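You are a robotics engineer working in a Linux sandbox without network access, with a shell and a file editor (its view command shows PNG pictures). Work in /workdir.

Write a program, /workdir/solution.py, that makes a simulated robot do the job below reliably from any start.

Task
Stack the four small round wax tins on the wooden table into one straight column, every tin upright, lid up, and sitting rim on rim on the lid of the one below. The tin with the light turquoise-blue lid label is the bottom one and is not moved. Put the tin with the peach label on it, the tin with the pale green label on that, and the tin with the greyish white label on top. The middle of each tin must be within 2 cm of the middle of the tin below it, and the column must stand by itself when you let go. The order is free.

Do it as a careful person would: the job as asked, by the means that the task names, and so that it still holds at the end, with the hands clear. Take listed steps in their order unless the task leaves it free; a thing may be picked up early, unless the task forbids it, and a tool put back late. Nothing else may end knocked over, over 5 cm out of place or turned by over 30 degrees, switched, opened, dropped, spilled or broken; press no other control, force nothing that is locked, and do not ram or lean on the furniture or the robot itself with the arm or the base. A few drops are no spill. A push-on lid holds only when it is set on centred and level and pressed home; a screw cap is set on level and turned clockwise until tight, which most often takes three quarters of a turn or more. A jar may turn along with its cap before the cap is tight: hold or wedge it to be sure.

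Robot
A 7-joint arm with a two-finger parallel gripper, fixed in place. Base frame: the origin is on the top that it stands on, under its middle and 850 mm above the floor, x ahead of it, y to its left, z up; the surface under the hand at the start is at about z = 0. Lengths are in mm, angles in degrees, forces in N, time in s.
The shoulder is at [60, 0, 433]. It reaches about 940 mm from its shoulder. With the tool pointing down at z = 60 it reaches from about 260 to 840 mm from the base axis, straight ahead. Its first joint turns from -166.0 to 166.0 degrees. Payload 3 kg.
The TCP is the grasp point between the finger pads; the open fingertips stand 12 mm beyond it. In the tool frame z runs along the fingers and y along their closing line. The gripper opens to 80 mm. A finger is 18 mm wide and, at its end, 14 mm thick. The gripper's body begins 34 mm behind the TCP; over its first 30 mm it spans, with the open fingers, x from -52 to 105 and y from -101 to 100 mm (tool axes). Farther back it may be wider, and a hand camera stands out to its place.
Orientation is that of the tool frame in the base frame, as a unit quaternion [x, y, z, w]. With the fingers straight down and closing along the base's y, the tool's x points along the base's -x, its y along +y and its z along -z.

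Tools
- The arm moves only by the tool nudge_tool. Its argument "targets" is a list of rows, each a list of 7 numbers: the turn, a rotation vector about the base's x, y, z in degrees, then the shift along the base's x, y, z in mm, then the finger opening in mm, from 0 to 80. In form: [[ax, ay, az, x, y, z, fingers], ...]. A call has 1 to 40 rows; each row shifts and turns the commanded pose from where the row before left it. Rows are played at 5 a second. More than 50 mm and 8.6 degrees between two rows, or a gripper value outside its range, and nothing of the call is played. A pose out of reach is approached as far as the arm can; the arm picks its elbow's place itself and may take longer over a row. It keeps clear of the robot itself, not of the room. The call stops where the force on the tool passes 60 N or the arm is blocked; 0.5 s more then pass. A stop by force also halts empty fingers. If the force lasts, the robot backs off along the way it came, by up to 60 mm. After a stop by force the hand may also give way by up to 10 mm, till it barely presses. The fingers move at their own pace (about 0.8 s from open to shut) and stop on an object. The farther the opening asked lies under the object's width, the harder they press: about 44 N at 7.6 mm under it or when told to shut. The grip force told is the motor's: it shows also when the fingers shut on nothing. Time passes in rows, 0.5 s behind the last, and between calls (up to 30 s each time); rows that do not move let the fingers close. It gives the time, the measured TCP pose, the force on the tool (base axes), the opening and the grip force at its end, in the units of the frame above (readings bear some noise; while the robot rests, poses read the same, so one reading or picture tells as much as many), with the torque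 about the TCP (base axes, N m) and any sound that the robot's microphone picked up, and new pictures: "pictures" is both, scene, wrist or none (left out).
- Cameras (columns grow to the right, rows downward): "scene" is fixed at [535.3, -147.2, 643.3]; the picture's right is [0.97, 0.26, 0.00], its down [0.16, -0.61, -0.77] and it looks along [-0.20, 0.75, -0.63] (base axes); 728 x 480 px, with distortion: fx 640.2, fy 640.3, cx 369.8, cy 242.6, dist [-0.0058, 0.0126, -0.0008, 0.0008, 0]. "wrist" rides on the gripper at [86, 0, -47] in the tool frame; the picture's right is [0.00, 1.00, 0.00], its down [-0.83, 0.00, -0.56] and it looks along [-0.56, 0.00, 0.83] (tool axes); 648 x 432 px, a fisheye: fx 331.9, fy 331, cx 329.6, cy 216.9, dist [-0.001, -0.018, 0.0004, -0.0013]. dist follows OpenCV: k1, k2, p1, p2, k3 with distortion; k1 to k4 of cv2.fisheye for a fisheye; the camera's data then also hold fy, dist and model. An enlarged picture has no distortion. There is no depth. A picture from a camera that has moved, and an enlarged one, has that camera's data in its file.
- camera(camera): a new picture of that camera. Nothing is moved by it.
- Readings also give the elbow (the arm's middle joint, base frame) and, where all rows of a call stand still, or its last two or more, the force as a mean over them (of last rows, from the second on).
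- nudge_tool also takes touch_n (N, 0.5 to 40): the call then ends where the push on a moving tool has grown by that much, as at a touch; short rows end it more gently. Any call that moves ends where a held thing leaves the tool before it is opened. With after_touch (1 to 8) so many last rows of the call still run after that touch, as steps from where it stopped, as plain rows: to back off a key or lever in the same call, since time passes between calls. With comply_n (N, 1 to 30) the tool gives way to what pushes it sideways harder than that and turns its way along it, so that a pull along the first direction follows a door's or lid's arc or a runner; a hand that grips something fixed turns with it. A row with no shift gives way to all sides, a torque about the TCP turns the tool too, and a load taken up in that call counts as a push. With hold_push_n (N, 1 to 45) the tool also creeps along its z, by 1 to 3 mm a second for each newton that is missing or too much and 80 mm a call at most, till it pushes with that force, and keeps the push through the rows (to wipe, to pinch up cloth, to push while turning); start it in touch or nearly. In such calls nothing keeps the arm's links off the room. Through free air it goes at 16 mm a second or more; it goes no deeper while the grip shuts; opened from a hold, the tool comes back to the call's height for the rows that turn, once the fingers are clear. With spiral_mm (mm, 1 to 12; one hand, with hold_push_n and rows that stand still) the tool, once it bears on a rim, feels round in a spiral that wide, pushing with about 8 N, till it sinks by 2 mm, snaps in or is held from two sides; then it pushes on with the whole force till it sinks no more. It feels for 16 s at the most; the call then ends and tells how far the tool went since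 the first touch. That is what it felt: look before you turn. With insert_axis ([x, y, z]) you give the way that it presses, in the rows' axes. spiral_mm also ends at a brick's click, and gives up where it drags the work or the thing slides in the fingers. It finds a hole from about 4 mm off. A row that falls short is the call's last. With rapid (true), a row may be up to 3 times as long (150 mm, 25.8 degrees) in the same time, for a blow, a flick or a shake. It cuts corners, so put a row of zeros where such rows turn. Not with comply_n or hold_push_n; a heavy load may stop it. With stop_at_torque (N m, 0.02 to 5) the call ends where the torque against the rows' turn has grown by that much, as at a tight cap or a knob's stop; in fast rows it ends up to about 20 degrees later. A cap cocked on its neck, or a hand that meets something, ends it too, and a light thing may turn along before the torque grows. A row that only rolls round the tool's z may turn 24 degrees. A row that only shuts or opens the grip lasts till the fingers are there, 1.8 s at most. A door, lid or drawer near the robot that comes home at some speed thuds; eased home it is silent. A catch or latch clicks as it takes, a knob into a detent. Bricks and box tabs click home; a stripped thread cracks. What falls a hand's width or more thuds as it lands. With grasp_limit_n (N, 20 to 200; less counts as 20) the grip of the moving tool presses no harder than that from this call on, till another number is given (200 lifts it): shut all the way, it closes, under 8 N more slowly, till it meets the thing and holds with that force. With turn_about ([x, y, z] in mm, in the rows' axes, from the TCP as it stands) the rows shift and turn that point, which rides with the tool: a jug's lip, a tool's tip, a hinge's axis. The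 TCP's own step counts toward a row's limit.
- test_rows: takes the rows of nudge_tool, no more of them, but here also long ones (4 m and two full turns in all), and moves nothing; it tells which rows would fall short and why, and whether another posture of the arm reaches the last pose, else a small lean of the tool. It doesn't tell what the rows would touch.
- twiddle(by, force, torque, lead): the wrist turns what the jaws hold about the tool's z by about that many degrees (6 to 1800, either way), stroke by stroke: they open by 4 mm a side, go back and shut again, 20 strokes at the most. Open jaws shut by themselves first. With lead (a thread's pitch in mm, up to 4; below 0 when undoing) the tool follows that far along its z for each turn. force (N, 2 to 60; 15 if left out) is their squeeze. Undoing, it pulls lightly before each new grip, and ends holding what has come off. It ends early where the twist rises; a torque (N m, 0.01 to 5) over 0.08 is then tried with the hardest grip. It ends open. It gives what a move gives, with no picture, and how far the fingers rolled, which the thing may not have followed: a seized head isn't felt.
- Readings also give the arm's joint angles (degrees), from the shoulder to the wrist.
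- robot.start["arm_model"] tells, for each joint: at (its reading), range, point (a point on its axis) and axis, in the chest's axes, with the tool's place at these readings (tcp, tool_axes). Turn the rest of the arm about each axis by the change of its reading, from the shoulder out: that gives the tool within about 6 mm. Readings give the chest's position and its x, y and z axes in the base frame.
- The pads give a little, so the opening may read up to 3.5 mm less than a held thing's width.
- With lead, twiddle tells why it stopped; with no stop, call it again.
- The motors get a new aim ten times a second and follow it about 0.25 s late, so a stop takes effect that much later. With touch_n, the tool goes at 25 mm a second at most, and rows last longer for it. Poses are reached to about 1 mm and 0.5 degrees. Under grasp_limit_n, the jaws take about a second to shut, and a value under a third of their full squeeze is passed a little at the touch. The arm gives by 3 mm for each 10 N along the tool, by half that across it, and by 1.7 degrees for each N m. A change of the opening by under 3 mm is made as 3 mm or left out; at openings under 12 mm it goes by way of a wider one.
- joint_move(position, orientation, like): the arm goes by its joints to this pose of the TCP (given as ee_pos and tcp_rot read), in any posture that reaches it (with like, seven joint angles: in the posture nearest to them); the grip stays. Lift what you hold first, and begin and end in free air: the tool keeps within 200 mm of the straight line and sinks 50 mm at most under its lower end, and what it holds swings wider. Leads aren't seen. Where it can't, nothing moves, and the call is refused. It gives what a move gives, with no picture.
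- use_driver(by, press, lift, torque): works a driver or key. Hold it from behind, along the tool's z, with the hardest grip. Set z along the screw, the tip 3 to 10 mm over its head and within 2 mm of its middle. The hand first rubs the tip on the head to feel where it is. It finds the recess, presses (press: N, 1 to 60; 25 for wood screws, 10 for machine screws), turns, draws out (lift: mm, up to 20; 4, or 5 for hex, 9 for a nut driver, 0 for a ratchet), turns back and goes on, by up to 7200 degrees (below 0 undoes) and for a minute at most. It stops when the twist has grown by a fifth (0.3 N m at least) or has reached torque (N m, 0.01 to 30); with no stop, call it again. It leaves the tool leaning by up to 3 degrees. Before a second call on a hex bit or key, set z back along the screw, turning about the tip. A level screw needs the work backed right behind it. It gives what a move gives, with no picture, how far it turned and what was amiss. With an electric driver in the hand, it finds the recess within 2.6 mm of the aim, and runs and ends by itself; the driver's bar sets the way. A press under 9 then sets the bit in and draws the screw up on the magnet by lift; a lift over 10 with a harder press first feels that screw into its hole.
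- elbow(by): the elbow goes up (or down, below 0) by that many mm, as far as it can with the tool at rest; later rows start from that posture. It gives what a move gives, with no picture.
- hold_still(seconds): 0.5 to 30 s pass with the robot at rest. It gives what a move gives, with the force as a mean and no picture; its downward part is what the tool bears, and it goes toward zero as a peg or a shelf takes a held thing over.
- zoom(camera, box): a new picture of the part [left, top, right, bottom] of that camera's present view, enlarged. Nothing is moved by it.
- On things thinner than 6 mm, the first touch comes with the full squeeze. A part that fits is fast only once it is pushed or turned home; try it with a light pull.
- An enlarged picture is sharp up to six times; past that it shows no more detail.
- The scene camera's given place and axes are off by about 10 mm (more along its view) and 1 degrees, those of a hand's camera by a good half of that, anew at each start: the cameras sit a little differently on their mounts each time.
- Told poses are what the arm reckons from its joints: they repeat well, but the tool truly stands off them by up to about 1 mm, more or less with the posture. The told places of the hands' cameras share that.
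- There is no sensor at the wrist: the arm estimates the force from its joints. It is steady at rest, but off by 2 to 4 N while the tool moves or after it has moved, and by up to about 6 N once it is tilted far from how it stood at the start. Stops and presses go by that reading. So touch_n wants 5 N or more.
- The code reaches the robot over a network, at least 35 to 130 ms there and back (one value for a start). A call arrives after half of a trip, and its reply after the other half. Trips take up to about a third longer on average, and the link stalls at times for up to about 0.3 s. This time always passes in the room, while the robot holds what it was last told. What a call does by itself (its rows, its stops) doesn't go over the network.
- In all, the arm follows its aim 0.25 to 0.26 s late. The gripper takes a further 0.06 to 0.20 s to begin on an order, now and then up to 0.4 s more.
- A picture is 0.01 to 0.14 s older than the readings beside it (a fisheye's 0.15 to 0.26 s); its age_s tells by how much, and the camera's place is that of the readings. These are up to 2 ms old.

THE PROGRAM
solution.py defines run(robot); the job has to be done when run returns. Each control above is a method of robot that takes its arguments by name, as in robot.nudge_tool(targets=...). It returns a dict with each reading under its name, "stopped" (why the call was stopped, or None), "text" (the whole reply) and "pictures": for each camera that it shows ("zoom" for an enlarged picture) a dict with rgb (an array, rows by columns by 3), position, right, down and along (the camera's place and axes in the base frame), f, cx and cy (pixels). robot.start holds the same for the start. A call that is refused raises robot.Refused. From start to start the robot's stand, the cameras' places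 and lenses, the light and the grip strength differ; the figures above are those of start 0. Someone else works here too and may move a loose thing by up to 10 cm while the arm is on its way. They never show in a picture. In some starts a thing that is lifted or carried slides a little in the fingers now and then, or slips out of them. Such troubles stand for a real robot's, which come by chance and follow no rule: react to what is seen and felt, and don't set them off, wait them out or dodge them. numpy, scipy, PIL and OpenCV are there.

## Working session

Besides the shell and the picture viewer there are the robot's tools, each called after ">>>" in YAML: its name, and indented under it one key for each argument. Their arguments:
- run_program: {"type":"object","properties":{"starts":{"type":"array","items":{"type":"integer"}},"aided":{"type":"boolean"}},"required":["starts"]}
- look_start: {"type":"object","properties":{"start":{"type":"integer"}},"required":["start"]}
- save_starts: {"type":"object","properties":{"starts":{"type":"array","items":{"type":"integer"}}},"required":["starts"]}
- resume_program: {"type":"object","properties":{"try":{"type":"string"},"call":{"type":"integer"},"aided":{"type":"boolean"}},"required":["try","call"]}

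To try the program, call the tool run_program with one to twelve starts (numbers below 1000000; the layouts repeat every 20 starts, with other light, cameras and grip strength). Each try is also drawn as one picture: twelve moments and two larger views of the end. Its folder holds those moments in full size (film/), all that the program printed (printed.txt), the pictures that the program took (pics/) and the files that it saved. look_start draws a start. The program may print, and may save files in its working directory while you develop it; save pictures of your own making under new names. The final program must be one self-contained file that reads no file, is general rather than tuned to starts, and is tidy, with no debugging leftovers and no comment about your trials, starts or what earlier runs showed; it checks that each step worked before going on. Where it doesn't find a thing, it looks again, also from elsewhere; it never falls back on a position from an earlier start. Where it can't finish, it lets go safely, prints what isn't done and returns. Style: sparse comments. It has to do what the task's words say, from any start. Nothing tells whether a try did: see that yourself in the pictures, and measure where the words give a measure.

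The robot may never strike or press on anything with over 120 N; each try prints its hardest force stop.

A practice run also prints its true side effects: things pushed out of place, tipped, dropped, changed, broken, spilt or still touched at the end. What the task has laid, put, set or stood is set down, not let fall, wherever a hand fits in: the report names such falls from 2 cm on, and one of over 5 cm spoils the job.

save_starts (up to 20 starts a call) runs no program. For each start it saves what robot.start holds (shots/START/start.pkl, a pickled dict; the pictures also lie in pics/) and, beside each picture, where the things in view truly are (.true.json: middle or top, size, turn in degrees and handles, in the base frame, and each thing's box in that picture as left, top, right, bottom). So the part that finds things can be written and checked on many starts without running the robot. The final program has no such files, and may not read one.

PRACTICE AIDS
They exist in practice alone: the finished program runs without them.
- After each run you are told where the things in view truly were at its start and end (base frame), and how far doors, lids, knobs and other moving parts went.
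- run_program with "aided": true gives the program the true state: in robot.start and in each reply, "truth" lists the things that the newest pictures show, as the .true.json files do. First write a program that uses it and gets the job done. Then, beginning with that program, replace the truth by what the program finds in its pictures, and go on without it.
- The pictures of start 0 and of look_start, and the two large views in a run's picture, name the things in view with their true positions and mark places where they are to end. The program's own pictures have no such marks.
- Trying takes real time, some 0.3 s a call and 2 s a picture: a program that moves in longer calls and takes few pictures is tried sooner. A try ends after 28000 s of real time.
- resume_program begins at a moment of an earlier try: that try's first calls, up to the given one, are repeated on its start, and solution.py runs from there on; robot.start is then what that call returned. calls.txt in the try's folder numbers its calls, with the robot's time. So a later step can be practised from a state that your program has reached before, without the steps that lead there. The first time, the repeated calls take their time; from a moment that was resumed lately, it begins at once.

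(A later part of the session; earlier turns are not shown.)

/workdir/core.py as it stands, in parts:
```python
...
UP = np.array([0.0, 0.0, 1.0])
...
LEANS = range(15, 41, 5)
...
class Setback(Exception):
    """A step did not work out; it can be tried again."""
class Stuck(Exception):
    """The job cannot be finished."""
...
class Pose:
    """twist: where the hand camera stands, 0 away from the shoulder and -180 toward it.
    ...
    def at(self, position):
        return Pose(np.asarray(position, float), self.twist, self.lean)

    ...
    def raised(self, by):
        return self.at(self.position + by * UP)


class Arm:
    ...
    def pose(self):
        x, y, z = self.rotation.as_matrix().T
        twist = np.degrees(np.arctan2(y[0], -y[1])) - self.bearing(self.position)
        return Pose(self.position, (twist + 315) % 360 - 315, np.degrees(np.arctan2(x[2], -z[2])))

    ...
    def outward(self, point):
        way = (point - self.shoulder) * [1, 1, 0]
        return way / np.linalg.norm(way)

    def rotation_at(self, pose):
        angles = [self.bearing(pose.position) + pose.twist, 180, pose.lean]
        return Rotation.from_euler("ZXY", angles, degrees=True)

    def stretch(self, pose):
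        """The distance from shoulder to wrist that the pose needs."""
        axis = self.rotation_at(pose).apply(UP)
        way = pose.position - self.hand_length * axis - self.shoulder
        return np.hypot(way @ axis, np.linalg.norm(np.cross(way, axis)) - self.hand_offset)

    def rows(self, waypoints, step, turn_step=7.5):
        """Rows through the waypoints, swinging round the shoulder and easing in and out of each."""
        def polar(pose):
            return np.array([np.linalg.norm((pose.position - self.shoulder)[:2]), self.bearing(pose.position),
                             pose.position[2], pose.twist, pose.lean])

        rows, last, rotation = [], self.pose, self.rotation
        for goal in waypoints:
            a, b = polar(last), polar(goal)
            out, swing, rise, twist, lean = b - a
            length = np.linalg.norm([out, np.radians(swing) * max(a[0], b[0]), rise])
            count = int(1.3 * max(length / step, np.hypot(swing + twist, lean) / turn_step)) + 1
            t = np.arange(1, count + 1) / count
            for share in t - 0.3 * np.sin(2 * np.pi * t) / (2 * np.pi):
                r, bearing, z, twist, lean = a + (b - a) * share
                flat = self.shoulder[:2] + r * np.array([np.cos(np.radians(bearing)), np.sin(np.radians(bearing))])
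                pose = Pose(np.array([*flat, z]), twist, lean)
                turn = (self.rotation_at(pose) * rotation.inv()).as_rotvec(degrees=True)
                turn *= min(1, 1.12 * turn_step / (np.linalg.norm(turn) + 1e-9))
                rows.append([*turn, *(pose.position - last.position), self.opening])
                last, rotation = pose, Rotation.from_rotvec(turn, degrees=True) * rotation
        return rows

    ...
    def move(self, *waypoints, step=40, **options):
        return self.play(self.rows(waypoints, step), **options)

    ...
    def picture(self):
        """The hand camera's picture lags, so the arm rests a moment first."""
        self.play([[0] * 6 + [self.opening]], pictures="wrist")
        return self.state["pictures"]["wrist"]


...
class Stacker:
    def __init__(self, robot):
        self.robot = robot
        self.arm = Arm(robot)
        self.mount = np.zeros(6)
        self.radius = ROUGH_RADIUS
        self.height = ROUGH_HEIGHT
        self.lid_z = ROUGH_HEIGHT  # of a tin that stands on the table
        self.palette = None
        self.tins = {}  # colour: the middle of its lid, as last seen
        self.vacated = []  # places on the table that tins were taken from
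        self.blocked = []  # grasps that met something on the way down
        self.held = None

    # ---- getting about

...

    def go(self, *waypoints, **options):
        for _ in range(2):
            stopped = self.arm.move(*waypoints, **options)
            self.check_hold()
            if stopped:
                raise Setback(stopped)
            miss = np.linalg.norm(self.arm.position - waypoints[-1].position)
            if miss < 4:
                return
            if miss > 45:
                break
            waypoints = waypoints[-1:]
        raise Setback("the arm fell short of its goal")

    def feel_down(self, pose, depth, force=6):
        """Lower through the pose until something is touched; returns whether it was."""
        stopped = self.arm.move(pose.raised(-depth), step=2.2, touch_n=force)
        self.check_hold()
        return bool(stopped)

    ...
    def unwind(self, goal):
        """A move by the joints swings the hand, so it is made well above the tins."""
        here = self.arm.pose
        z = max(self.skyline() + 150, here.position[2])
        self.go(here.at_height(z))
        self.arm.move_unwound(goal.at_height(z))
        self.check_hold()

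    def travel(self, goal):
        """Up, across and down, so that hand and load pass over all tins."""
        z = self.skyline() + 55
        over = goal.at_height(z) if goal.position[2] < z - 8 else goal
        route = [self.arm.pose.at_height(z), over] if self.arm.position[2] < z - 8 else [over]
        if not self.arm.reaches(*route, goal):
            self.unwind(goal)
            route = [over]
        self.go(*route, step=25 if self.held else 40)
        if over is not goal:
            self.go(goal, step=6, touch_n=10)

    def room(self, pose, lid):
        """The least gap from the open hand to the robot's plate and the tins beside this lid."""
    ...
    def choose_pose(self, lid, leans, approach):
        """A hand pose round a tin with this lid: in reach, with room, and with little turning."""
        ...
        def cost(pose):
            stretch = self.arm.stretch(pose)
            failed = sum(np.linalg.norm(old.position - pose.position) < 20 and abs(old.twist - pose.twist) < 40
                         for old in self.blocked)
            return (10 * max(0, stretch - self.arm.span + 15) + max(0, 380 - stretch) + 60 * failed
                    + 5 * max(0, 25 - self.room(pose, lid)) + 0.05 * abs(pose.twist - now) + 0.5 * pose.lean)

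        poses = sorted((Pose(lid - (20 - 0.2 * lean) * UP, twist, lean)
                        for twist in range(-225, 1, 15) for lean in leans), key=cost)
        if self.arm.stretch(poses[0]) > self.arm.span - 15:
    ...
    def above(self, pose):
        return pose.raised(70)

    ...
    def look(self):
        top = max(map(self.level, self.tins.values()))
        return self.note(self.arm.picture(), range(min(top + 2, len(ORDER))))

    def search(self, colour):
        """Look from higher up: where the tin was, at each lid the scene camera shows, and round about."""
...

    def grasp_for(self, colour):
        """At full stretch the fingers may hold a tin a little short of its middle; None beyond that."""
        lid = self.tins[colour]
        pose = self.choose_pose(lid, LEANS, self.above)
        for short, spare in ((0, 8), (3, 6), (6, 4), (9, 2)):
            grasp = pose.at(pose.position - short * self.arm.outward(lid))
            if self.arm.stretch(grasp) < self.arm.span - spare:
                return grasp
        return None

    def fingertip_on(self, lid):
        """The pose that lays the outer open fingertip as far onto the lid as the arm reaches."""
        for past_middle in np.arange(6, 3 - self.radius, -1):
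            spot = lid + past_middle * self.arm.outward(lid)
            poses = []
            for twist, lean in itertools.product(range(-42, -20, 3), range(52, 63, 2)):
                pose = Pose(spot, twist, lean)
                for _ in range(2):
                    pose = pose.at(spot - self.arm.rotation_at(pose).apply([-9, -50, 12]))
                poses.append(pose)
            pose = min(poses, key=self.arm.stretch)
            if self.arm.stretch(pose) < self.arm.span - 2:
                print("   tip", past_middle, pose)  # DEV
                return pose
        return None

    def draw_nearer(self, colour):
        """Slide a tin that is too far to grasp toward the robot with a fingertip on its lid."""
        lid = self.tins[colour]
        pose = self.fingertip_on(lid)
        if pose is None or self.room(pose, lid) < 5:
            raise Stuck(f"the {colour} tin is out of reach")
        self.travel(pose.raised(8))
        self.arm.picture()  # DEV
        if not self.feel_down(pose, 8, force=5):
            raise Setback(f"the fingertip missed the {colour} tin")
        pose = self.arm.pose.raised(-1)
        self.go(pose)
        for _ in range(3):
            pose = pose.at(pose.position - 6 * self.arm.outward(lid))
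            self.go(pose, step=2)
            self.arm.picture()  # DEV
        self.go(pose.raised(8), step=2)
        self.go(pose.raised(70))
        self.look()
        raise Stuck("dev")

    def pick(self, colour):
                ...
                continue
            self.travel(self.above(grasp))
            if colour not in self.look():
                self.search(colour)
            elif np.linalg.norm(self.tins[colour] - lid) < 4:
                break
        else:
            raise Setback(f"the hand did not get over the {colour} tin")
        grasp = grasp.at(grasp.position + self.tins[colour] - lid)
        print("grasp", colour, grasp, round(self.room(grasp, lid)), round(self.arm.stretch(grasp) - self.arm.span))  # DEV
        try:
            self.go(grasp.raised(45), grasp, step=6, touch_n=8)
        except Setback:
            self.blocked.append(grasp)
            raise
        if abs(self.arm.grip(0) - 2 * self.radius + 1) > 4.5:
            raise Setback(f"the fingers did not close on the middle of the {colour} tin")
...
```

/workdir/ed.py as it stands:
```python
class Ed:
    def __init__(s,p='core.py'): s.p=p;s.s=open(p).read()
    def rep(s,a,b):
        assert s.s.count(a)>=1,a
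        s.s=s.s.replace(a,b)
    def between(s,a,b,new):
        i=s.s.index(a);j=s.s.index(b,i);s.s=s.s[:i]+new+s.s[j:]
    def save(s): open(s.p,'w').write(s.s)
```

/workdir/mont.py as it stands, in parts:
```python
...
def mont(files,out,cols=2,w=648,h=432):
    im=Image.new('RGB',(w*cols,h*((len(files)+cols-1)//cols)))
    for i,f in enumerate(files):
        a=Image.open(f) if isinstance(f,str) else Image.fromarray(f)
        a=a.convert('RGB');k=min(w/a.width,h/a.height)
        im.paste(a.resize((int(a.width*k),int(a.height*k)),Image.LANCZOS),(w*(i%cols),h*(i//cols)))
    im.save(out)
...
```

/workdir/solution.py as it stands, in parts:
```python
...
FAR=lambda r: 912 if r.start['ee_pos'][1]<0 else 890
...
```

```bash
cd /workdir && grep -v '^   saw\|^   TRUE' runs/010_start10/trace.txt | cut -c1-250 | sed -n 16,45p
```

```text
#16 t=20.3 n=1 p=[569.0, 502.4, 222.7] F=[-1.1, -1.3, -0.3] w=80.0/0.0 q=[12, 48, 39, 94, -41, 43, -156] 
calib [5, 5, 4, 3, 1] [-0.91  0.17  0.71  0.46 -0.28  0.16] 33.643753952297914 33.359412713168005
#17 test_rows every row is in reach
#18 t=24.8 n=7 p=[687.1, 562.6, 91.7] F=[-0.7, 0.8, -1.4] w=80.0/0.1 q=[35, 77, 8, 56, -62, 14, -116] 
#19 t=25.6 n=1 p=[687.0, 562.8, 91.8] F=[-1.9, 0.9, -1.2] w=80.0/0.0 q=[35, 77, 8, 56, -62, 14, -116] 
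#20 test_rows every row is in reach
#21 t=27.2 n=3 p=[652.1, 530.2, 88.9] F=[-2.1, 0.0, -3.7] w=80.0/0.1 q=[30, 70, 7, 71, -70, -1, -121] 
#22 t=29.0 n=2 p=[651.9, 530.1, 88.6] F=[-1.4, 0.6, -3.3] w=0.0/52.0 q=[30, 70, 7, 71, -70, -1, -121] 
#23 test_rows every row is in reach
#24 t=29.8 n=1 p=[651.5, 530.3, 88.4] F=[-1.0, 2.0, -3.3] w=0.0/51.6 q=[31, 70, 6, 71, -70, -1, -120] 
#25 t=33.5 n=14 p=[652.3, 530.7, 33.0] F=[-2.6, -0.2, -0.9] w=0.0/51.7 q=[31, 80, 7, 62, -69, -1, -123] {'stopped in row 14': "the force on the tool changed by as much as was asked; the commanded pose now lies on the row's line, as fa
Trying again: stopped in row 14: the force on the tool changed by as much as was asked; the commanded pose now lies on the row's line, as far along as the tool got
#26 t=35.1 n=2 p=[651.9, 530.1, 33.2] F=[-1.1, 0.9, 0.0] w=79.8/0.0 q=[31, 80, 6, 62, -69, -2, -122] 
#27 test_rows every row is in reach
#28 t=36.5 n=4 p=[687.3, 561.8, 89.8] F=[-2.3, -0.2, -2.7] w=79.8/0.0 q=[26, 81, 21, 56, -61, 10, -142] 
#29 t=37.3 n=1 p=[687.2, 561.9, 89.8] F=[-2.7, -0.4, -2.1] w=79.8/0.1 q=[26, 81, 21, 56, -61, 10, -142] 
grasp peach Pose(position=array([687.16, 561.5 ,  19.97]), twist=0, lean=40) 19 -7
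#30 t=41.4 n=16 p=[686.9, 561.2, 20.0] F=[-3.4, -1.2, -1.8] w=79.8/0.1 q=[29, 98, 26, 36, -55, 12, -154] 
#31 t=43.2 n=2 p=[686.8, 561.2, 19.8] F=[-3.7, -1.4, -2.1] w=64.7/67.5 q=[29, 98, 26, 36, -55, 12, -154] 
#32 t=44.0 n=1 p=[686.8, 561.2, 19.8] F=[-3.4, -1.4, -2.1] w=64.7/68.2 q=[29, 98, 26, 36, -55, 12, -154] 
#33 test_rows every row is in reach
#34 test_rows would fall short: row 3, 4 (row 3: joint 6 at its end (1 is at the shoulder); short by 6.0 mm and 0.0 degrees; another posture of the arm reaches the 
#35 t=46.2 n=6 p=[687.2, 561.4, 183.5] F=[-2.1, -0.8, -3.6] w=64.7/67.6 q=[23, 67, 23, 69, -60, 12, -141] 
#36 t=48.7 n=0 p=[502.3, 437.2, 183.1] F=[-1.5, 0.6, -5.4] w=64.7/67.7 q=[46, 36, -3, 130, -4, -26, -176] 
#37 t=50.3 n=5 p=[502.7, 437.7, 105.2] F=[-0.6, -0.8, -1.9] w=64.7/67.5 q=[48, 49, -4, 124, -3, -33, -175] {'out of reach, approached as far as the arm can': 'row 5 (row 5: joint 6 at its end (1 is at the shoulder); short by 10.0 mm and 
#38 t=51.0 n=1 p=[502.6, 438.0, 101.9] F=[-1.4, -0.6, -5.2] w=64.7/67.8 q=[48, 50, -4, 123, -3, -33, -175] {'out of reach, approached as far as the arm can': 'row 1 (row 1: joint 6 at its end (1 is at the shoulder); short by 6.0 mm and 0
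Trying again: the arm fell short of its goal
#39 test_rows every row is in reach
#40 t=54.0 n=12 p=[683.9, 557.9, 88.1] F=[-3.1, 0.2, -3.3] w=64.7/67.8 q=[41, 76, 0, 64, -5, 0, -176] 
#41 t=56.8 n=11 p=[684.1, 558.9, 40.2] F=[-0.6, 0.7, -2.0] w=64.7/67.4 q=[41, 85, 0, 53, -6, 2, -175] 
```

```bash
cd /workdir && cat > t5.py <<'E'
import pickle,glob,numpy as np,core
np.set_printoptions(precision=1,suppress=True,linewidth=170)
log=pickle.load(open('runs/010_start10/log.pkl','rb'))
class R: start=log[0][2]
m=R.start['arm_model'];print({k:np.array(v).round(1).tolist() for k,v in m.items() if k in('range','at')})
a=core.Arm(R)
P=np.array(m['point']);print(np.linalg.norm(P[3]-P[1]),np.linalg.norm(P[5]-P[3]),a.span,a.hand_length,a.hand_offset)
def bb(a,pose):
    axis=a.rotation_at(pose).apply(core.UP); out=a.outward(pose.position)
    way=pose.position-a.hand_length*axis-a.shoulder
    return np.degrees(np.arctan2(axis[2],axis@out)-np.arctan2(way[2],way@out)+np.arccos(min(1,a.stretch(pose)/a.span)))
last=None
for n,k,r in log:
    if 'ee_pos' in r:
        a.state=r;p=a.pose
        if last is None or np.linalg.norm(p.position-last)>30:
            print(p.position,round(p.twist),round(p.lean),round(bb(a,p)),np.round(r['joint angles']))
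            last=p.position
E
python t5.py
```

```text
{'at': [3.2, -5.8, 2.8, 150.9, 0.5, 34.9, 5.6], 'range': [[-164.0, 164.0], [-99.0, 99.0], [-164.0, 164.0], [6.0, 174.0], [-164.0, 164.0], [-33.0, 179.0], [-209.0, 119.0]]}
326.6744097721767 392.7840882724248 719.4584980446016 207.0 87.92161281505247
[483.1  43.8 280.9] -186 0 -36 [  3.  -6.   3. 151.   0.  35.   6.]
[412.  348.8 222.1] -180 0 -34 [ 24.  13.  20. 138. -10.  29.   7.]
[569.5 503.2 221.7] -90 0 -60 [ 24.  47.  27.  84. -24.  54. -77.]
[497.7 432.8 222.7] -60 35 -19 [ 36.  27.  13. 117. -68.  40. -61.]
[568.9 502.6 222.8] 0 10 -45 [  12.   48.   39.   94.  -41.   43. -157.]
[687.1 562.6  91.7] -15 40 -19 [  35.   77.    8.   56.  -62.   14. -116.]
[652.1 530.2  88.9] 0 40 -7 [  30.   70.    7.   71.  -70.   -1. -121.]
[652.3 530.7  33. ] 0 40 -8 [  31.   80.    7.   62.  -69.   -1. -123.]
[687.3 561.8  89.8] 0 40 -18 [  26.   81.   21.   56.  -61.   10. -142.]
[686.9 561.2  20. ] 0 40 -22 [  29.   98.   26.   36.  -55.   12. -154.]
[687.2 561.4 183.5] 0 40 -19 [  23.   67.   23.   69.  -60.   12. -141.]
[502.3 437.2 183.1] 0 40 12 [  46.   36.   -3.  130.   -4.  -26. -176.]
[502.7 437.7 105.2] 0 40 17 [  48.   49.   -4.  124.   -3.  -33. -175.]
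[683.9 557.9  88.1] 0 40 -17 [  41.   76.    0.   64.   -5.    0. -176.]
[684.1 558.9  40.2] 0 40 -19 [  41.   85.    0.   53.   -6.    2. -175.]
[683.6 558.8  89.3] 0 40 -17 [  40.   76.    1.   64.   -8.    1. -173.]
[686.8 560.9  20.1] -15 40 -23 [  51.   93.  -20.   42.   -1.    9. -148.]
[492.2 455.9  95.6] -15 40 16 [  70.   54.  -22.  122.    4.  -29. -153.]
[554.4 489.9  78.2] -15 40 7 [  66.   61.  -22.  106.    3.  -20. -151.]
[555.6 491.4 131.9] -15 40 5 [  68.   53.  -23.  111.   -0.  -18. -150.]
[463.6 374.  129.2] -30 15 -12 [  62.   33.  -16.  133.    5.    2. -148.]
[464.3 374.1  85.4] -30 15 -10 [  60.   40.  -14.  130.    4.   -1. -147.]
[460.5 372.   15.2] -30 15 -5 [  58.   51.  -12.  124.    3.   -6. -145.]
[487.8 474.2 129.8] -30 15 -23 [  64.   41.  -15.  114.    3.   13. -147.]
[558.  491.7 114.8] -30 15 -31 [  58.   50.  -13.   98.    6.   20. -149.]
[557.5 492.1 168.7] -30 15 -34 [  59.   44.  -14.  101.    3.   24. -147.]
[343.7 313.2 171.5] -60 15 -10 [ 102.   19.  -47.  155.   -0.    6. -110.]
[344.  313.2  85.3] -60 15 -1 [  82.   34.  -25.  150.    2.   -6. -109.]
[342.1 312.7  15.6] -60 15 5 [  77.   48.  -20.  143.    2.  -13. -106.]
[487.9 511.3 173.8] -60 15 -38 [  78.   43.  -27.  105.    8.   30. -119.]
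[559.2 492.6 156.8] -60 15 -41 [  70.   50.  -26.   96.   11.   32. -121.]
[559.  492.9 209.9] -60 15 -45 [  71.   43.  -27.   97.    8.   37. -119.]
[557.4 491.9 250.9] -60 15 -48 [  73.   39.  -30.   98.    7.   41. -120.]
[557.7 492.6 292.9] -60 15 -52 [  73.   36.  -30.   97.    5.   45. -119.]
```

```bash
cd /workdir && cat > e1.py <<'E'
from ed import Ed
e=Ed()
e.rep('''    def rows(self, waypoints, step, turn_step=7.5):''','''    def back_bend(self, pose):
        """Roughly by how many degrees the hand must bend up from the forearm; the wrist allows little."""
        axis, out = self.rotation_at(pose).apply(UP), self.outward(pose.position)
        way = pose.position - self.hand_length * axis - self.shoulder
        forearm = np.arctan2(way[2], way @ out) - np.arccos(min(1, self.stretch(pose) / self.span))
        return np.degrees(np.arctan2(axis[2], axis @ out) - forearm)

    def rows(self, waypoints, step, turn_step=7.5):''')
e.rep('''    def go(self, *waypoints, **options):''','''    def go(self, *waypoints, tolerance=4, **options):''')
e.rep("if miss < 4:","if miss < tolerance:")
e.rep('''        self.go(*route, step=25 if self.held else 40)
        if over is not goal:
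            self.go(goal, step=6, touch_n=10)''','''        self.go(*route, tolerance=12, step=25 if self.held else 40)
        if over is not goal:
            self.go(goal, tolerance=12, step=6, touch_n=10)''')
e.rep('''            return (10 * max(0, stretch - self.arm.span + 15) + max(0, 380 - stretch) + 60 * failed
                    + 5 * max(0, 25 - self.room(pose, lid)) + 0.05 * abs(pose.twist - now) + 0.5 * pose.lean)
''','''            return (10 * max(0, stretch - self.arm.span + 15) + max(0, 380 - stretch)
                    + 2 * max(0, self.arm.back_bend(approach(pose)) - 5)
                    + 5 * max(0, 25 - self.room(pose, lid)) + 60 * failed
                    + 0.05 * abs(pose.twist - now) + 0.5 * pose.lean)
''')
e.between('    def grasp_for(','    def fingertip_on','''    def grasp_for(self, lid):
        """The grasp round a tin's middle, or as near as the arm gets, and how far short that is."""
        pose = self.choose_pose(lid, LEANS, self.above)
        for short in range(0, 600, 3):
            grasp = pose.at(pose.position - short * self.arm.outward(lid))
            if self.arm.stretch(grasp) < self.arm.span - max(2, 8 - short / 1.5):
                break
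        return grasp, short

''')
e.between('    def draw_nearer(','        grasp = grasp.at(grasp.position + self.tins','''    def draw_nearer(self, colour, by=14):
        """Slide a tin that is too far to grasp a little toward the robot, with a fingertip on its lid."""
        lid = self.tins[colour]
        stroke = -by * self.arm.outward(lid)
        pose = self.fingertip_on(lid)
        self.strokes += 1
        if pose is None or self.strokes > 10 or self.room(pose.at(pose.position + stroke), lid) < 5:
            raise Stuck(f"the {colour} tin is out of reach")
        self.travel(pose.raised(8))
        self.arm.picture()  # DEV
        if not self.feel_down(pose, 8, force=5):
            raise Setback(f"the fingertip missed the {colour} tin")
        pose = self.arm.pose.raised(-1)
        end = pose.at(pose.position + stroke)
        self.go(pose, end, step=2)
        self.arm.picture()  # DEV
        self.go(end.raised(8), step=3)
        self.tins[colour] = lid + stroke

    def pick(self, colour):
        for _ in range(12):
            if abs(self.arm.state["joint angles"][4]) > 105:
                self.unwind(Pose(self.arm.position, np.clip(self.arm.pose.twist, -180, -15), LEANS[0]))
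            lid = self.tins[colour]
            grasp, short = self.grasp_for(lid)
            self.travel(self.above(grasp))
            if colour not in self.look():
                self.search(colour)
            elif np.linalg.norm(self.tins[colour] - lid) < 4:
                if short < 10:
                    break
                self.draw_nearer(colour)
        else:
            raise Setback(f"the hand did not get over the {colour} tin")
''')
e.rep('''        self.held = None

    # ---- getting about''','''        self.strokes = 0  # made to draw a far tin nearer
        self.held = None

    # ---- getting about''')
e.save()
E
python e1.py
cat > dev_far.py <<'E'


_survey = Stacker.survey
def survey(self, altitude):
    _survey(self, altitude)
    want = FAR(self.robot)
    for _ in range(7):
        self.travel(self.above(self.grasp_for(self.tins['peach'])[0])); self.look()
        lid = self.tins['peach']; u = self.arm.outward(lid)
        r = (lid - self.arm.shoulder) @ u
        print('DEV far at', r)
        if r > want - 3: break
        d = min(want - r, 16)
        far = self.fingertip_on(lid + (900 - r) * u)
        pose = far.at(far.position - max(d, 888 - r - 20) * u)
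        print('DEV room', self.room(pose, lid))
        self.travel(pose.raised(8))
        print('DEV felt', self.feel_down(pose, 8, force=5))
        pose = self.arm.pose.raised(-1)
        end = pose.at(pose.position + d * u)
        self.arm.move(pose, end, step=2); self.arm.picture()
        self.arm.move(end.raised(8), step=3)
        self.tins['peach'] = lid + d * u
Stacker.survey = survey
E
(cat core.py dev_far.py; echo "FAR=lambda r: 905"; cat dev_tail.py) > solution.py; python -c "import solution"
```

```text
(no output)
```

>>> run_program:
  starts: [10]
  aided: true

```text
start 10: the program ran to its end; ended at 232 s after 155 calls; force stops 0; side effects: none; picture: runs/011_start10/film.png
truly, at the start (base frame, mm): candle tin middle [692.0, 567.0, 13.0], turned -50.0 degrees; candle tin middle [558.0, 494.0, 13.0], turned -50.0 degrees; candle tin middle [463.0, 374.0, 13.0], turned -50.0 degrees; candle tin middle [344.0, 313.0, 13.0], turned -50.0 degrees
truly, at the end (base frame, mm): candle tin middle [560.0, 492.0, 55.0], turned -108.0 degrees; candle tin middle [558.0, 494.0, 13.0], turned -50.0 degrees; candle tin middle [562.0, 492.0, 97.0], turned -48.0 degrees; candle tin middle [563.0, 491.0, 139.0], turned -53.0 degrees; thanks stamp middle [501.0, 655.0, 26.0], turned 40.0 degrees; fine liner middle [370.0, 546.0, -2.0], turned 40.0 degrees; open ink pad middle [585.0, 726.0, -1.0], turned 40.0 degrees; note pad middle [280.0, 638.0, -2.0], turned 40.0 degrees; plain card middle [471.0, 799.0, -7.0], its own corners [[448.0, 711.0, -7.0], [561.0, 807.0, -7.0], [493.0, 887.0, -7.0], [380.0, 792.0, -7.0]], 100% lying open
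truly, parts that move: embosser crank turns from 0 (shut) to 1440 (open) degrees: 0 at the start, 0 to 0 on the way, 0 at the end
```

```bash
cd /workdir && grep -v '^   saw\|every row' runs/011_start10/trace.txt | sed 's/, (\[5[0-9][0-9].*//' | cut -c1-170 | sed -n 19,175p
```

```text
#18 t=24.9 n=6 p=[686.2, 562.9, 93.6] F=[-1.3, 0.1, -1.4] w=80.0/0.1 q=[27, 80, 20, 57, -58, 9, -143] 
#19 t=25.6 n=1 p=[686.6, 562.5, 93.5] F=[-1.5, 1.3, -1.8] w=80.0/0.1 q=[27, 80, 20, 57, -58, 9, -143] 
   TRUE [([692.0, 567.0, 13.0], 0)
DEV far at 848.3067653834945
   tip -10.0 Pose(position=array([722.18, 543.4 ,  46.36]), twist=-33, lean=62)
DEV room 11.828075991353828
#21 t=28.1 n=8 p=[708.1, 530.6, 89.4] F=[-2.2, 0.5, -1.2] w=80.0/0.0 q=[60, 82, -35, 56, -71, 17, -55] 
#22 t=30.3 n=8 p=[707.5, 529.3, 53.8] F=[-2.2, -1.0, -1.9] w=80.0/0.0 q=[57, 87, -34, 50, -70, 18, -55] 
#23 t=32.5 n=10 p=[707.0, 531.4, 47.9] F=[-1.0, -0.5, -0.1] w=80.0/0.0 q=[57, 89, -34, 48, -70, 18, -55] {'stopped in row 8': "the force on the tool changed by as much as
DEV felt True
#24 t=35.4 n=12 p=[719.0, 541.1, 48.0] F=[-0.6, -1.1, 1.3] w=80.0/0.0 q=[51, 94, -29, 36, -64, 22, -67] 
#25 t=36.2 n=1 p=[719.0, 541.1, 48.0] F=[-0.6, -1.1, 1.4] w=80.0/0.0 q=[51, 94, -29, 36, -64, 22, -67] 
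   TRUE [([692.0, 567.0, 13.0], 0)
#26 t=37.5 n=4 p=[718.6, 542.4, 53.3] F=[-2.7, -1.6, -2.4] w=80.0/0.2 q=[52, 93, -29, 37, -65, 22, -66] 
#28 t=40.3 n=10 p=[690.8, 563.6, 90.8] F=[0.3, 0.5, -2.5] w=80.0/0.1 q=[27, 81, 20, 55, -56, 10, -146] 
#29 t=41.1 n=1 p=[690.7, 563.9, 91.0] F=[0.0, 0.8, -2.2] w=80.0/0.0 q=[27, 81, 20, 55, -56, 10, -146] 
   TRUE [([692.0, 567.0, 13.0], 0)
DEV far at 847.973288016465
   tip -10.0 Pose(position=array([722.21, 543.35,  45.93]), twist=-33, lean=62)
DEV room 11.33386414784107
#31 t=43.6 n=8 p=[707.9, 530.2, 89.8] F=[-2.3, 1.0, -1.9] w=80.0/0.1 q=[61, 82, -37, 57, -68, 15, -56] 
#32 t=45.8 n=8 p=[706.7, 529.6, 52.5] F=[-1.7, -0.1, -2.4] w=80.0/0.0 q=[58, 88, -36, 50, -67, 17, -56] 
#33 t=47.5 n=9 p=[707.8, 530.5, 47.8] F=[-2.4, -1.5, -0.9] w=80.0/0.1 q=[58, 89, -36, 48, -66, 18, -56] {'stopped in row 6': "the force on the tool changed by as much as 
DEV felt True
#34 t=50.5 n=12 p=[719.3, 541.0, 48.0] F=[-1.1, -0.1, 3.6] w=80.0/0.1 q=[52, 95, -31, 36, -62, 22, -67] 
#35 t=51.3 n=1 p=[719.3, 541.0, 47.9] F=[-1.1, -0.2, 3.8] w=80.0/0.1 q=[52, 95, -31, 36, -62, 22, -67] 
   TRUE [([692.0, 567.0, 13.0], 0)
#36 t=52.5 n=3 p=[719.3, 541.0, 52.8] F=[-1.5, -0.9, -0.8] w=80.0/0.0 q=[53, 93, -31, 38, -62, 21, -67] 
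#38 t=55.1 n=10 p=[689.1, 565.2, 91.3] F=[-2.1, -0.5, -0.5] w=80.0/0.0 q=[28, 81, 19, 55, -55, 9, -146] 
#39 t=55.9 n=1 p=[690.1, 564.6, 91.4] F=[-1.9, 0.2, -2.2] w=80.0/0.0 q=[28, 81, 19, 55, -55, 9, -146] 
   TRUE [([692.0, 567.0, 13.0], 0)
DEV far at 848.2883199138272
   tip -10.0 Pose(position=array([722.26, 543.3 ,  45.99]), twist=-33, lean=62)
DEV room 11.525918004145069
#41 t=58.5 n=8 p=[707.3, 530.1, 88.9] F=[-1.1, -0.3, -1.3] w=80.0/0.1 q=[62, 83, -41, 58, -65, 14, -56] 
#42 t=60.7 n=8 p=[708.0, 530.1, 54.4] F=[-3.1, 0.0, 0.4] w=80.0/0.1 q=[59, 89, -38, 50, -63, 16, -58] 
#43 t=62.9 n=10 p=[708.4, 530.8, 47.6] F=[-2.7, -1.0, 0.2] w=80.0/0.1 q=[59, 90, -39, 48, -63, 16, -57] {'stopped in row 8': "the force on the tool changed by as much as 
DEV felt True
#44 t=65.8 n=12 p=[719.6, 541.2, 46.8] F=[-1.0, -0.4, -0.5] w=80.0/0.1 q=[53, 96, -34, 35, -58, 21, -69] 
#45 t=66.6 n=1 p=[719.7, 540.9, 46.7] F=[-1.1, -0.1, 0.0] w=80.0/0.0 q=[53, 96, -34, 35, -58, 21, -69] 
   TRUE [([690.0, 565.0, 13.0], 0)
#46 t=68.0 n=4 p=[720.1, 541.6, 53.8] F=[-1.1, -0.9, -1.0] w=80.0/0.2 q=[54, 94, -34, 38, -58, 21, -68] 
#48 t=70.6 n=10 p=[690.2, 564.3, 90.6] F=[-1.2, 0.2, -1.6] w=80.0/0.1 q=[28, 81, 19, 55, -54, 8, -147] 
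#49 t=71.4 n=1 p=[690.3, 564.3, 90.8] F=[-1.0, -0.2, -2.2] w=80.0/0.0 q=[28, 81, 19, 55, -54, 8, -146] 
   TRUE [([690.0, 565.0, 13.0], 0)
DEV far at 845.0512183466312
   tip -10.0 Pose(position=array([722.62, 542.86,  46.09]), twist=-33, lean=62)
DEV room 10.510453854653946
#51 t=73.9 n=8 p=[706.3, 527.8, 89.9] F=[-2.5, -0.9, -0.9] w=80.0/0.1 q=[64, 84, -43, 59, -62, 12, -56] 
#52 t=76.2 n=8 p=[704.5, 528.2, 53.5] F=[-0.5, -0.1, -1.8] w=80.0/0.0 q=[62, 89, -42, 52, -61, 15, -57] 
#53 t=78.0 n=10 p=[705.4, 528.0, 48.0] F=[-3.0, -2.1, 0.8] w=80.0/0.1 q=[61, 90, -42, 50, -60, 15, -57] {'stopped in row 7': "the force on the tool changed by as much as 
DEV felt True
#54 t=81.0 n=12 p=[717.9, 538.0, 47.5] F=[-2.0, -2.9, 1.4] w=80.0/0.0 q=[55, 94, -37, 40, -57, 18, -65] 
#55 t=81.7 n=1 p=[718.0, 538.0, 47.5] F=[-2.2, -2.7, 1.6] w=80.0/0.0 q=[55, 94, -37, 40, -57, 18, -65] 
   TRUE [([690.0, 565.0, 13.0], 0)
#56 t=83.1 n=4 p=[716.8, 537.9, 54.2] F=[-3.1, -2.2, -1.4] w=80.0/0.0 q=[56, 92, -38, 43, -57, 18, -64] 
#58 t=85.7 n=10 p=[691.1, 564.1, 90.4] F=[-1.4, 1.5, -1.7] w=80.0/0.1 q=[28, 81, 19, 55, -53, 9, -148] 
#59 t=86.5 n=1 p=[690.9, 564.5, 90.6] F=[-1.4, 1.6, -1.7] w=80.0/0.0 q=[28, 81, 19, 55, -53, 9, -147] 
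   TRUE [([690.0, 565.0, 13.0], 0)
DEV far at 844.4135058365553
   tip -10.0 Pose(position=array([722.43, 543.09,  46.09]), twist=-33, lean=62)
DEV room 10.19024891562593
#61 t=89.0 n=8 p=[705.1, 528.0, 90.4] F=[-0.1, -1.2, -1.2] w=80.0/0.0 q=[65, 84, -45, 60, -59, 12, -57] 
#62 t=91.2 n=8 p=[705.2, 526.1, 53.0] F=[-1.7, -0.3, -0.9] w=80.0/0.0 q=[62, 90, -45, 53, -58, 13, -56] 
#63 t=93.1 n=9 p=[705.4, 527.3, 47.9] F=[-0.5, -0.7, 0.9] w=80.0/0.0 q=[62, 91, -44, 51, -58, 14, -57] {'stopped in row 6': "the force on the tool changed by as much as w
DEV felt True
#64 t=96.0 n=12 p=[716.7, 538.2, 47.9] F=[-3.3, 0.7, 1.6] w=80.0/0.1 q=[56, 94, -39, 40, -54, 18, -66] 
#65 t=96.8 n=1 p=[716.6, 538.3, 47.9] F=[-3.3, 0.6, 1.7] w=80.0/0.1 q=[56, 94, -39, 40, -54, 18, -66] 
   TRUE [([690.0, 565.0, 13.0], 0)
#66 t=98.2 n=4 p=[716.7, 537.6, 53.7] F=[-2.4, 1.6, -1.2] w=80.0/0.0 q=[57, 93, -40, 43, -55, 17, -66] 
#68 t=100.8 n=10 p=[691.1, 563.6, 90.0] F=[-0.8, 0.0, -2.6] w=80.0/0.0 q=[28, 81, 18, 55, -52, 9, -147] 
#69 t=101.6 n=1 p=[691.0, 563.9, 90.1] F=[-0.9, 0.1, -2.6] w=80.0/0.2 q=[28, 81, 18, 55, -52, 9, -147] 
   TRUE [([690.0, 565.0, 13.0], 0)
DEV far at 844.2583108290582
   tip -10.0 Pose(position=array([722.44, 543.07,  45.99]), twist=-33, lean=62)
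DEV room 10.0470666585219
#71 t=104.2 n=8 p=[705.0, 526.7, 89.9] F=[-2.3, 0.5, -1.1] w=80.0/0.0 q=[66, 85, -47, 60, -58, 11, -57] 
#72 t=106.4 n=8 p=[704.7, 527.4, 53.7] F=[-1.3, -1.5, -2.7] w=80.0/0.0 q=[63, 90, -46, 53, -56, 12, -57] 
#73 t=108.2 n=10 p=[704.8, 527.4, 48.2] F=[-0.4, -2.3, 0.2] w=80.0/0.1 q=[62, 91, -45, 52, -56, 14, -58] {'stopped in row 6': "the force on the tool changed by as much as
DEV felt True
#74 t=111.2 n=12 p=[716.6, 538.8, 47.8] F=[-1.3, 0.3, 2.0] w=80.0/0.1 q=[56, 94, -40, 41, -52, 18, -67] 
#75 t=112.0 n=1 p=[716.5, 538.9, 47.8] F=[-1.3, 0.4, 2.2] w=80.0/0.1 q=[56, 94, -40, 41, -52, 18, -67] 
   TRUE [([690.0, 565.0, 13.0], 0)
#76 t=113.3 n=4 p=[716.7, 537.0, 54.6] F=[-3.4, -1.3, -1.0] w=80.0/0.0 q=[58, 93, -41, 44, -53, 17, -66] 
#78 t=116.0 n=10 p=[689.7, 563.8, 89.4] F=[-0.6, -0.4, -3.3] w=80.0/0.0 q=[29, 80, 17, 55, -52, 8, -146] 
#79 t=116.7 n=1 p=[690.0, 563.9, 89.8] F=[-1.4, 0.5, -3.3] w=80.0/0.1 q=[29, 80, 17, 55, -52, 8, -146] 
   TRUE [([690.0, 565.0, 13.0], 0)
DEV far at 844.1120467961986
   tip -10.0 Pose(position=array([722.32, 543.22,  45.93]), twist=-33, lean=62)
DEV room 9.894836880340435
#81 t=119.3 n=8 p=[704.9, 527.4, 89.7] F=[-1.5, 0.3, 0.1] w=80.0/0.0 q=[67, 86, -48, 60, -54, 10, -59] 
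#82 t=121.5 n=8 p=[704.1, 527.0, 53.5] F=[-1.8, -2.0, -1.1] w=80.0/0.0 q=[64, 91, -47, 54, -53, 12, -59] 
#83 t=123.4 n=10 p=[704.4, 528.1, 47.8] F=[-1.5, 0.5, -0.5] w=80.0/0.1 q=[63, 92, -47, 52, -53, 12, -59] {'stopped in row 7': "the force on the tool changed by as much as
DEV felt True
#84 t=126.3 n=12 p=[715.9, 538.2, 47.9] F=[-3.3, -1.7, 0.9] w=80.0/0.1 q=[58, 95, -43, 42, -50, 17, -67] 
#85 t=127.1 n=1 p=[715.9, 538.2, 47.9] F=[-3.3, -1.8, 1.0] w=80.0/0.0 q=[58, 95, -43, 42, -50, 17, -67] 
   TRUE [([690.0, 565.0, 13.0], 0)
#86 t=128.5 n=4 p=[716.2, 538.8, 53.6] F=[-3.3, -1.8, -0.9] w=80.0/0.1 q=[58, 94, -42, 43, -50, 16, -67] 
#88 t=131.1 n=10 p=[690.6, 563.4, 90.3] F=[-1.8, -0.5, -2.5] w=80.0/0.0 q=[28, 80, 17, 55, -51, 8, -148] 
#89 t=131.9 n=1 p=[690.4, 563.6, 90.8] F=[-2.1, -0.3, -2.7] w=80.0/0.1 q=[28, 80, 17, 56, -51, 8, -148] 
   TRUE [([690.0, 565.0, 13.0], 0)
#91 t=133.4 n=3 p=[687.6, 560.0, 90.3] F=[0.5, 0.6, -1.2] w=80.0/0.1 q=[39, 76, 1, 57, -52, 11, -120] 
#92 t=134.1 n=1 p=[686.9, 560.7, 90.7] F=[0.5, 0.1, -2.1] w=80.0/0.1 q=[39, 76, 1, 57, -52, 11, -120] 
   TRUE [([690.0, 565.0, 13.0], 0)
grasp peach Pose(position=array([686.74, 561.2 ,  20.59]), twist=-15, lean=40) 22 -7
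#93 t=138.3 n=16 p=[686.8, 561.2, 19.8] F=[-2.3, 1.0, -1.2] w=80.0/0.1 q=[38, 94, 4, 37, -48, 14, -128] 
#94 t=140.1 n=2 p=[686.8, 561.4, 20.0] F=[-2.1, 0.8, -1.3] w=64.4/67.9 q=[38, 94, 4, 37, -48, 14, -128] 
#95 t=140.9 n=1 p=[686.8, 561.4, 20.0] F=[-2.1, 0.7, -1.2] w=64.4/67.7 q=[38, 94, 4, 37, -48, 14, -128] 
   TRUE [([691.0, 563.0, 13.0], 0)
#98 t=144.6 n=15 p=[492.7, 530.1, 95.8] F=[-3.1, -0.7, 0.4] w=64.4/67.9 q=[70, 55, -15, 91, -45, 41, -58] 
#99 t=145.3 n=1 p=[492.8, 530.1, 96.3] F=[-2.6, -0.6, -0.5] w=64.4/68.1 q=[70, 55, -15, 91, -45, 41, -58] 
   TRUE [([496.0, 528.0, 90.0], 0)
   slide [ 0.   0.4 -1.4] 0.91
#100 t=147.9 n=4 p=[555.9, 494.3, 78.2] F=[-3.1, -1.2, -1.2] w=64.4/67.1 q=[64, 60, -16, 85, -41, 41, -61] 
#101 t=148.6 n=1 p=[556.2, 494.1, 77.9] F=[-3.4, -1.7, -0.3] w=64.4/67.8 q=[64, 60, -16, 85, -41, 41, -61] 
   TRUE [([560.0, 492.0, 71.0], 0)
   slide [ 0.   0.1 -0.2] 0.96
#102 t=150.5 n=2 p=[555.3, 494.5, 71.9] F=[-1.4, -2.1, -1.7] w=64.4/67.1 q=[65, 61, -16, 85, -42, 41, -60] 
#103 t=152.9 n=12 p=[555.7, 494.2, 61.9] F=[-4.0, -2.0, -0.1] w=64.4/68.2 q=[64, 62, -16, 84, -42, 40, -59] {'stopped in row 9': "the force on the tool changed by as much
touch [ 0.11 -0.09 -1.19]
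#104 t=153.6 n=1 p=[555.7, 494.2, 61.9] F=[-3.8, -2.1, -0.3] w=64.4/67.8 q=[64, 62, -16, 84, -42, 40, -59] 
   TRUE [([560.0, 492.0, 55.0], 0)
#105 t=156.2 n=6 p=[555.8, 494.1, 61.8] F=[-3.5, -2.0, -0.9] w=80.0/0.1 q=[64, 62, -16, 84, -42, 40, -60] 
#106 t=156.9 n=1 p=[555.8, 494.2, 61.8] F=[-3.5, -2.0, -0.8] w=80.0/0.1 q=[64, 62, -16, 84, -42, 40, -60] 
   TRUE [([560.0, 492.0, 55.0], 0)
#107 t=158.5 n=5 p=[555.5, 493.9, 131.8] F=[-3.0, -1.6, 0.1] w=80.0/0.0 q=[64, 53, -16, 90, -42, 43, -62] 
#108 t=159.3 n=1 p=[555.7, 493.9, 131.8] F=[-3.0, -1.5, 0.4] w=80.0/0.1 q=[64, 53, -16, 90, -42, 43, -62] 
   TRUE [([560.0, 492.0, 55.0], 0)
placed peach [ 0.51 -0.85 40.55]
#111 t=162.3 n=9 p=[463.8, 374.4, 128.9] F=[-4.0, 0.8, -1.0] w=80.0/0.0 q=[38, 32, 0, 128, -50, 9, -105] 
#112 t=164.9 n=10 p=[463.1, 374.4, 86.8] F=[-2.6, -1.3, -0.4] w=80.0/0.1 q=[42, 39, -4, 125, -55, 5, -100] 
#113 t=165.6 n=1 p=[462.9, 374.5, 86.9] F=[-2.6, -1.3, -0.4] w=80.0/0.1 q=[42, 39, -4, 125, -55, 5, -100] 
   TRUE [([560.0, 492.0, 55.0], 0)
grasp green Pose(position=array([461.28, 372.37,  16.04]), twist=-30, lean=15) 32 -242
#114 t=169.7 n=16 p=[462.1, 371.8, 15.5] F=[-2.2, 1.9, 1.1] w=80.0/0.1 q=[48, 51, -12, 118, -58, -2, -93] 
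#115 t=171.6 n=2 p=[461.6, 371.8, 15.1] F=[-1.6, -2.0, -2.2] w=63.8/68.1 q=[48, 51, -12, 118, -57, -2, -93] 
#116 t=172.3 n=1 p=[461.6, 371.8, 15.1] F=[-1.7, -1.9, -2.2] w=63.8/68.2 q=[48, 51, -12, 118, -57, -2, -93] 
   TRUE [([560.0, 492.0, 55.0], 0)
#119 t=175.6 n=12 p=[487.8, 473.8, 130.9] F=[-1.9, -1.1, -1.9] w=63.8/68.0 q=[35, 41, 11, 111, -43, 19, -115] 
#120 t=176.3 n=1 p=[487.9, 473.6, 131.1] F=[-1.9, -1.0, -1.9] w=63.8/68.4 q=[35, 41, 11, 112, -43, 19, -115] 
   TRUE [([560.0, 492.0, 55.0], 0)
   slide [-0.1 -0.   0.2] 0.92
#121 t=179.1 n=4 p=[559.7, 490.6, 113.9] F=[-2.4, 1.1, -3.1] w=63.8/67.0 q=[32, 51, 13, 96, -39, 26, -121] 
#122 t=179.8 n=1 p=[559.5, 490.6, 114.0] F=[-2.3, 0.7, -3.0] w=63.8/68.2 q=[33, 51, 12, 96, -39, 26, -121] 
   TRUE [([560.0, 492.0, 55.0], 0)
   slide [-0.2  0.1  0.2] 0.94
#123 t=181.7 n=2 p=[559.8, 491.2, 108.1] F=[-1.3, -1.6, -1.9] w=63.8/68.0 q=[33, 52, 12, 95, -39, 26, -121] 
#124 t=184.1 n=12 p=[560.9, 491.1, 98.8] F=[-2.9, -1.3, -2.5] w=63.8/67.6 q=[33, 53, 12, 94, -40, 25, -120] {'stopped in row 10': "the force on the tool changed by as muc
touch [ 1.17  0.28 -0.56]
#125 t=184.9 n=1 p=[560.8, 491.2, 98.8] F=[-2.7, -1.3, -2.6] w=63.8/67.6 q=[33, 53, 12, 94, -40, 25, -120] 
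   TRUE [([560.0, 492.0, 55.0], 0)
#126 t=187.7 n=6 p=[560.8, 491.2, 98.7] F=[-2.9, -1.3, -2.7] w=79.8/0.1 q=[33, 53, 12, 94, -40, 25, -120] 
#127 t=188.4 n=1 p=[560.8, 491.2, 98.7] F=[-2.8, -1.2, -2.8] w=79.8/0.1 q=[33, 53, 12, 94, -40, 25, -120] 
   TRUE [([560.0, 492.0, 55.0], 0)
#128 t=190.0 n=5 p=[560.4, 490.8, 168.9] F=[-2.1, -0.1, -1.5] w=79.8/0.1 q=[30, 44, 16, 99, -37, 30, -123] 
#129 t=190.8 n=1 p=[560.4, 490.9, 168.6] F=[-2.2, 0.0, -1.4] w=79.8/0.0 q=[30, 44, 16, 99, -37, 30, -123] 
   TRUE [([560.0, 492.0, 55.0], 0)
```

```bash
cd /workdir && cat mont.py; ls runs/011_start10/pics | head -20; ls runs/011_start10/film
```

```text
import sys
from PIL import Image
def mont(files,out,cols=2,w=648,h=432):
    im=Image.new('RGB',(w*cols,h*((len(files)+cols-1)//cols)))
    for i,f in enumerate(files):
        a=Image.open(f) if isinstance(f,str) else Image.fromarray(f)
        a=a.convert('RGB');k=min(w/a.width,h/a.height)
        im.paste(a.resize((int(a.width*k),int(a.height*k)),Image.LANCZOS),(w*(i%cols),h*(i//cols)))
    im.save(out)
if __name__=='__main__': mont(sys.argv[2:],'/tmp/m.png',int(sys.argv[1]))
000_scene.json
000_scene.png
000_wrist.json
000_wrist.png
001_scene.json
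001_scene.png
004_wrist.json
004_wrist.png
008_wrist.json
008_wrist.png
011_wrist.json
011_wrist.png
015_wrist.json
015_wrist.png
018_wrist.json
018_wrist.png
022_wrist.json
022_wrist.png
030_wrist.json
030_wrist.png
00_0s.png
01_15s.png
02_32s.png
03_51s.png
04_68s.png
05_86s.png
06_98s.png
07_117s.png
08_138s.png
09_165s.png
10_199s.png
11_232s.png
```

View /workdir/runs/011_start10/film.png

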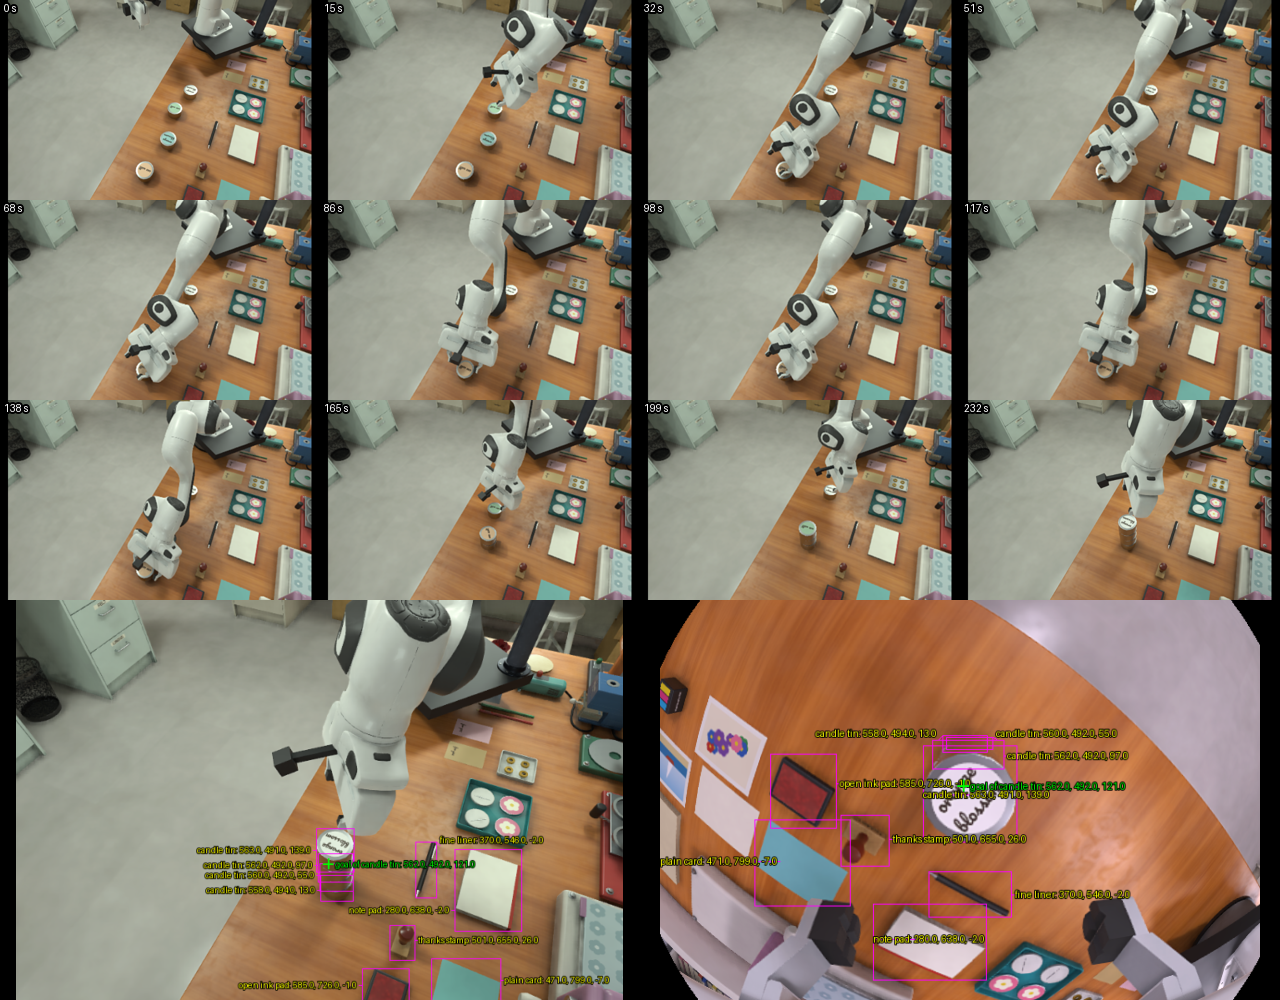

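```bash
cd /workdir && python - <<'E'
import pickle,numpy as np
from mont import mont
log=pickle.load(open('runs/011_start10/log.pkl','rb'))
mont([log[i][2]['pictures']['wrist']['rgb'] for i in (25,35,45,85)],'/tmp/m.png',2)
E
```

```text
(no output)
```

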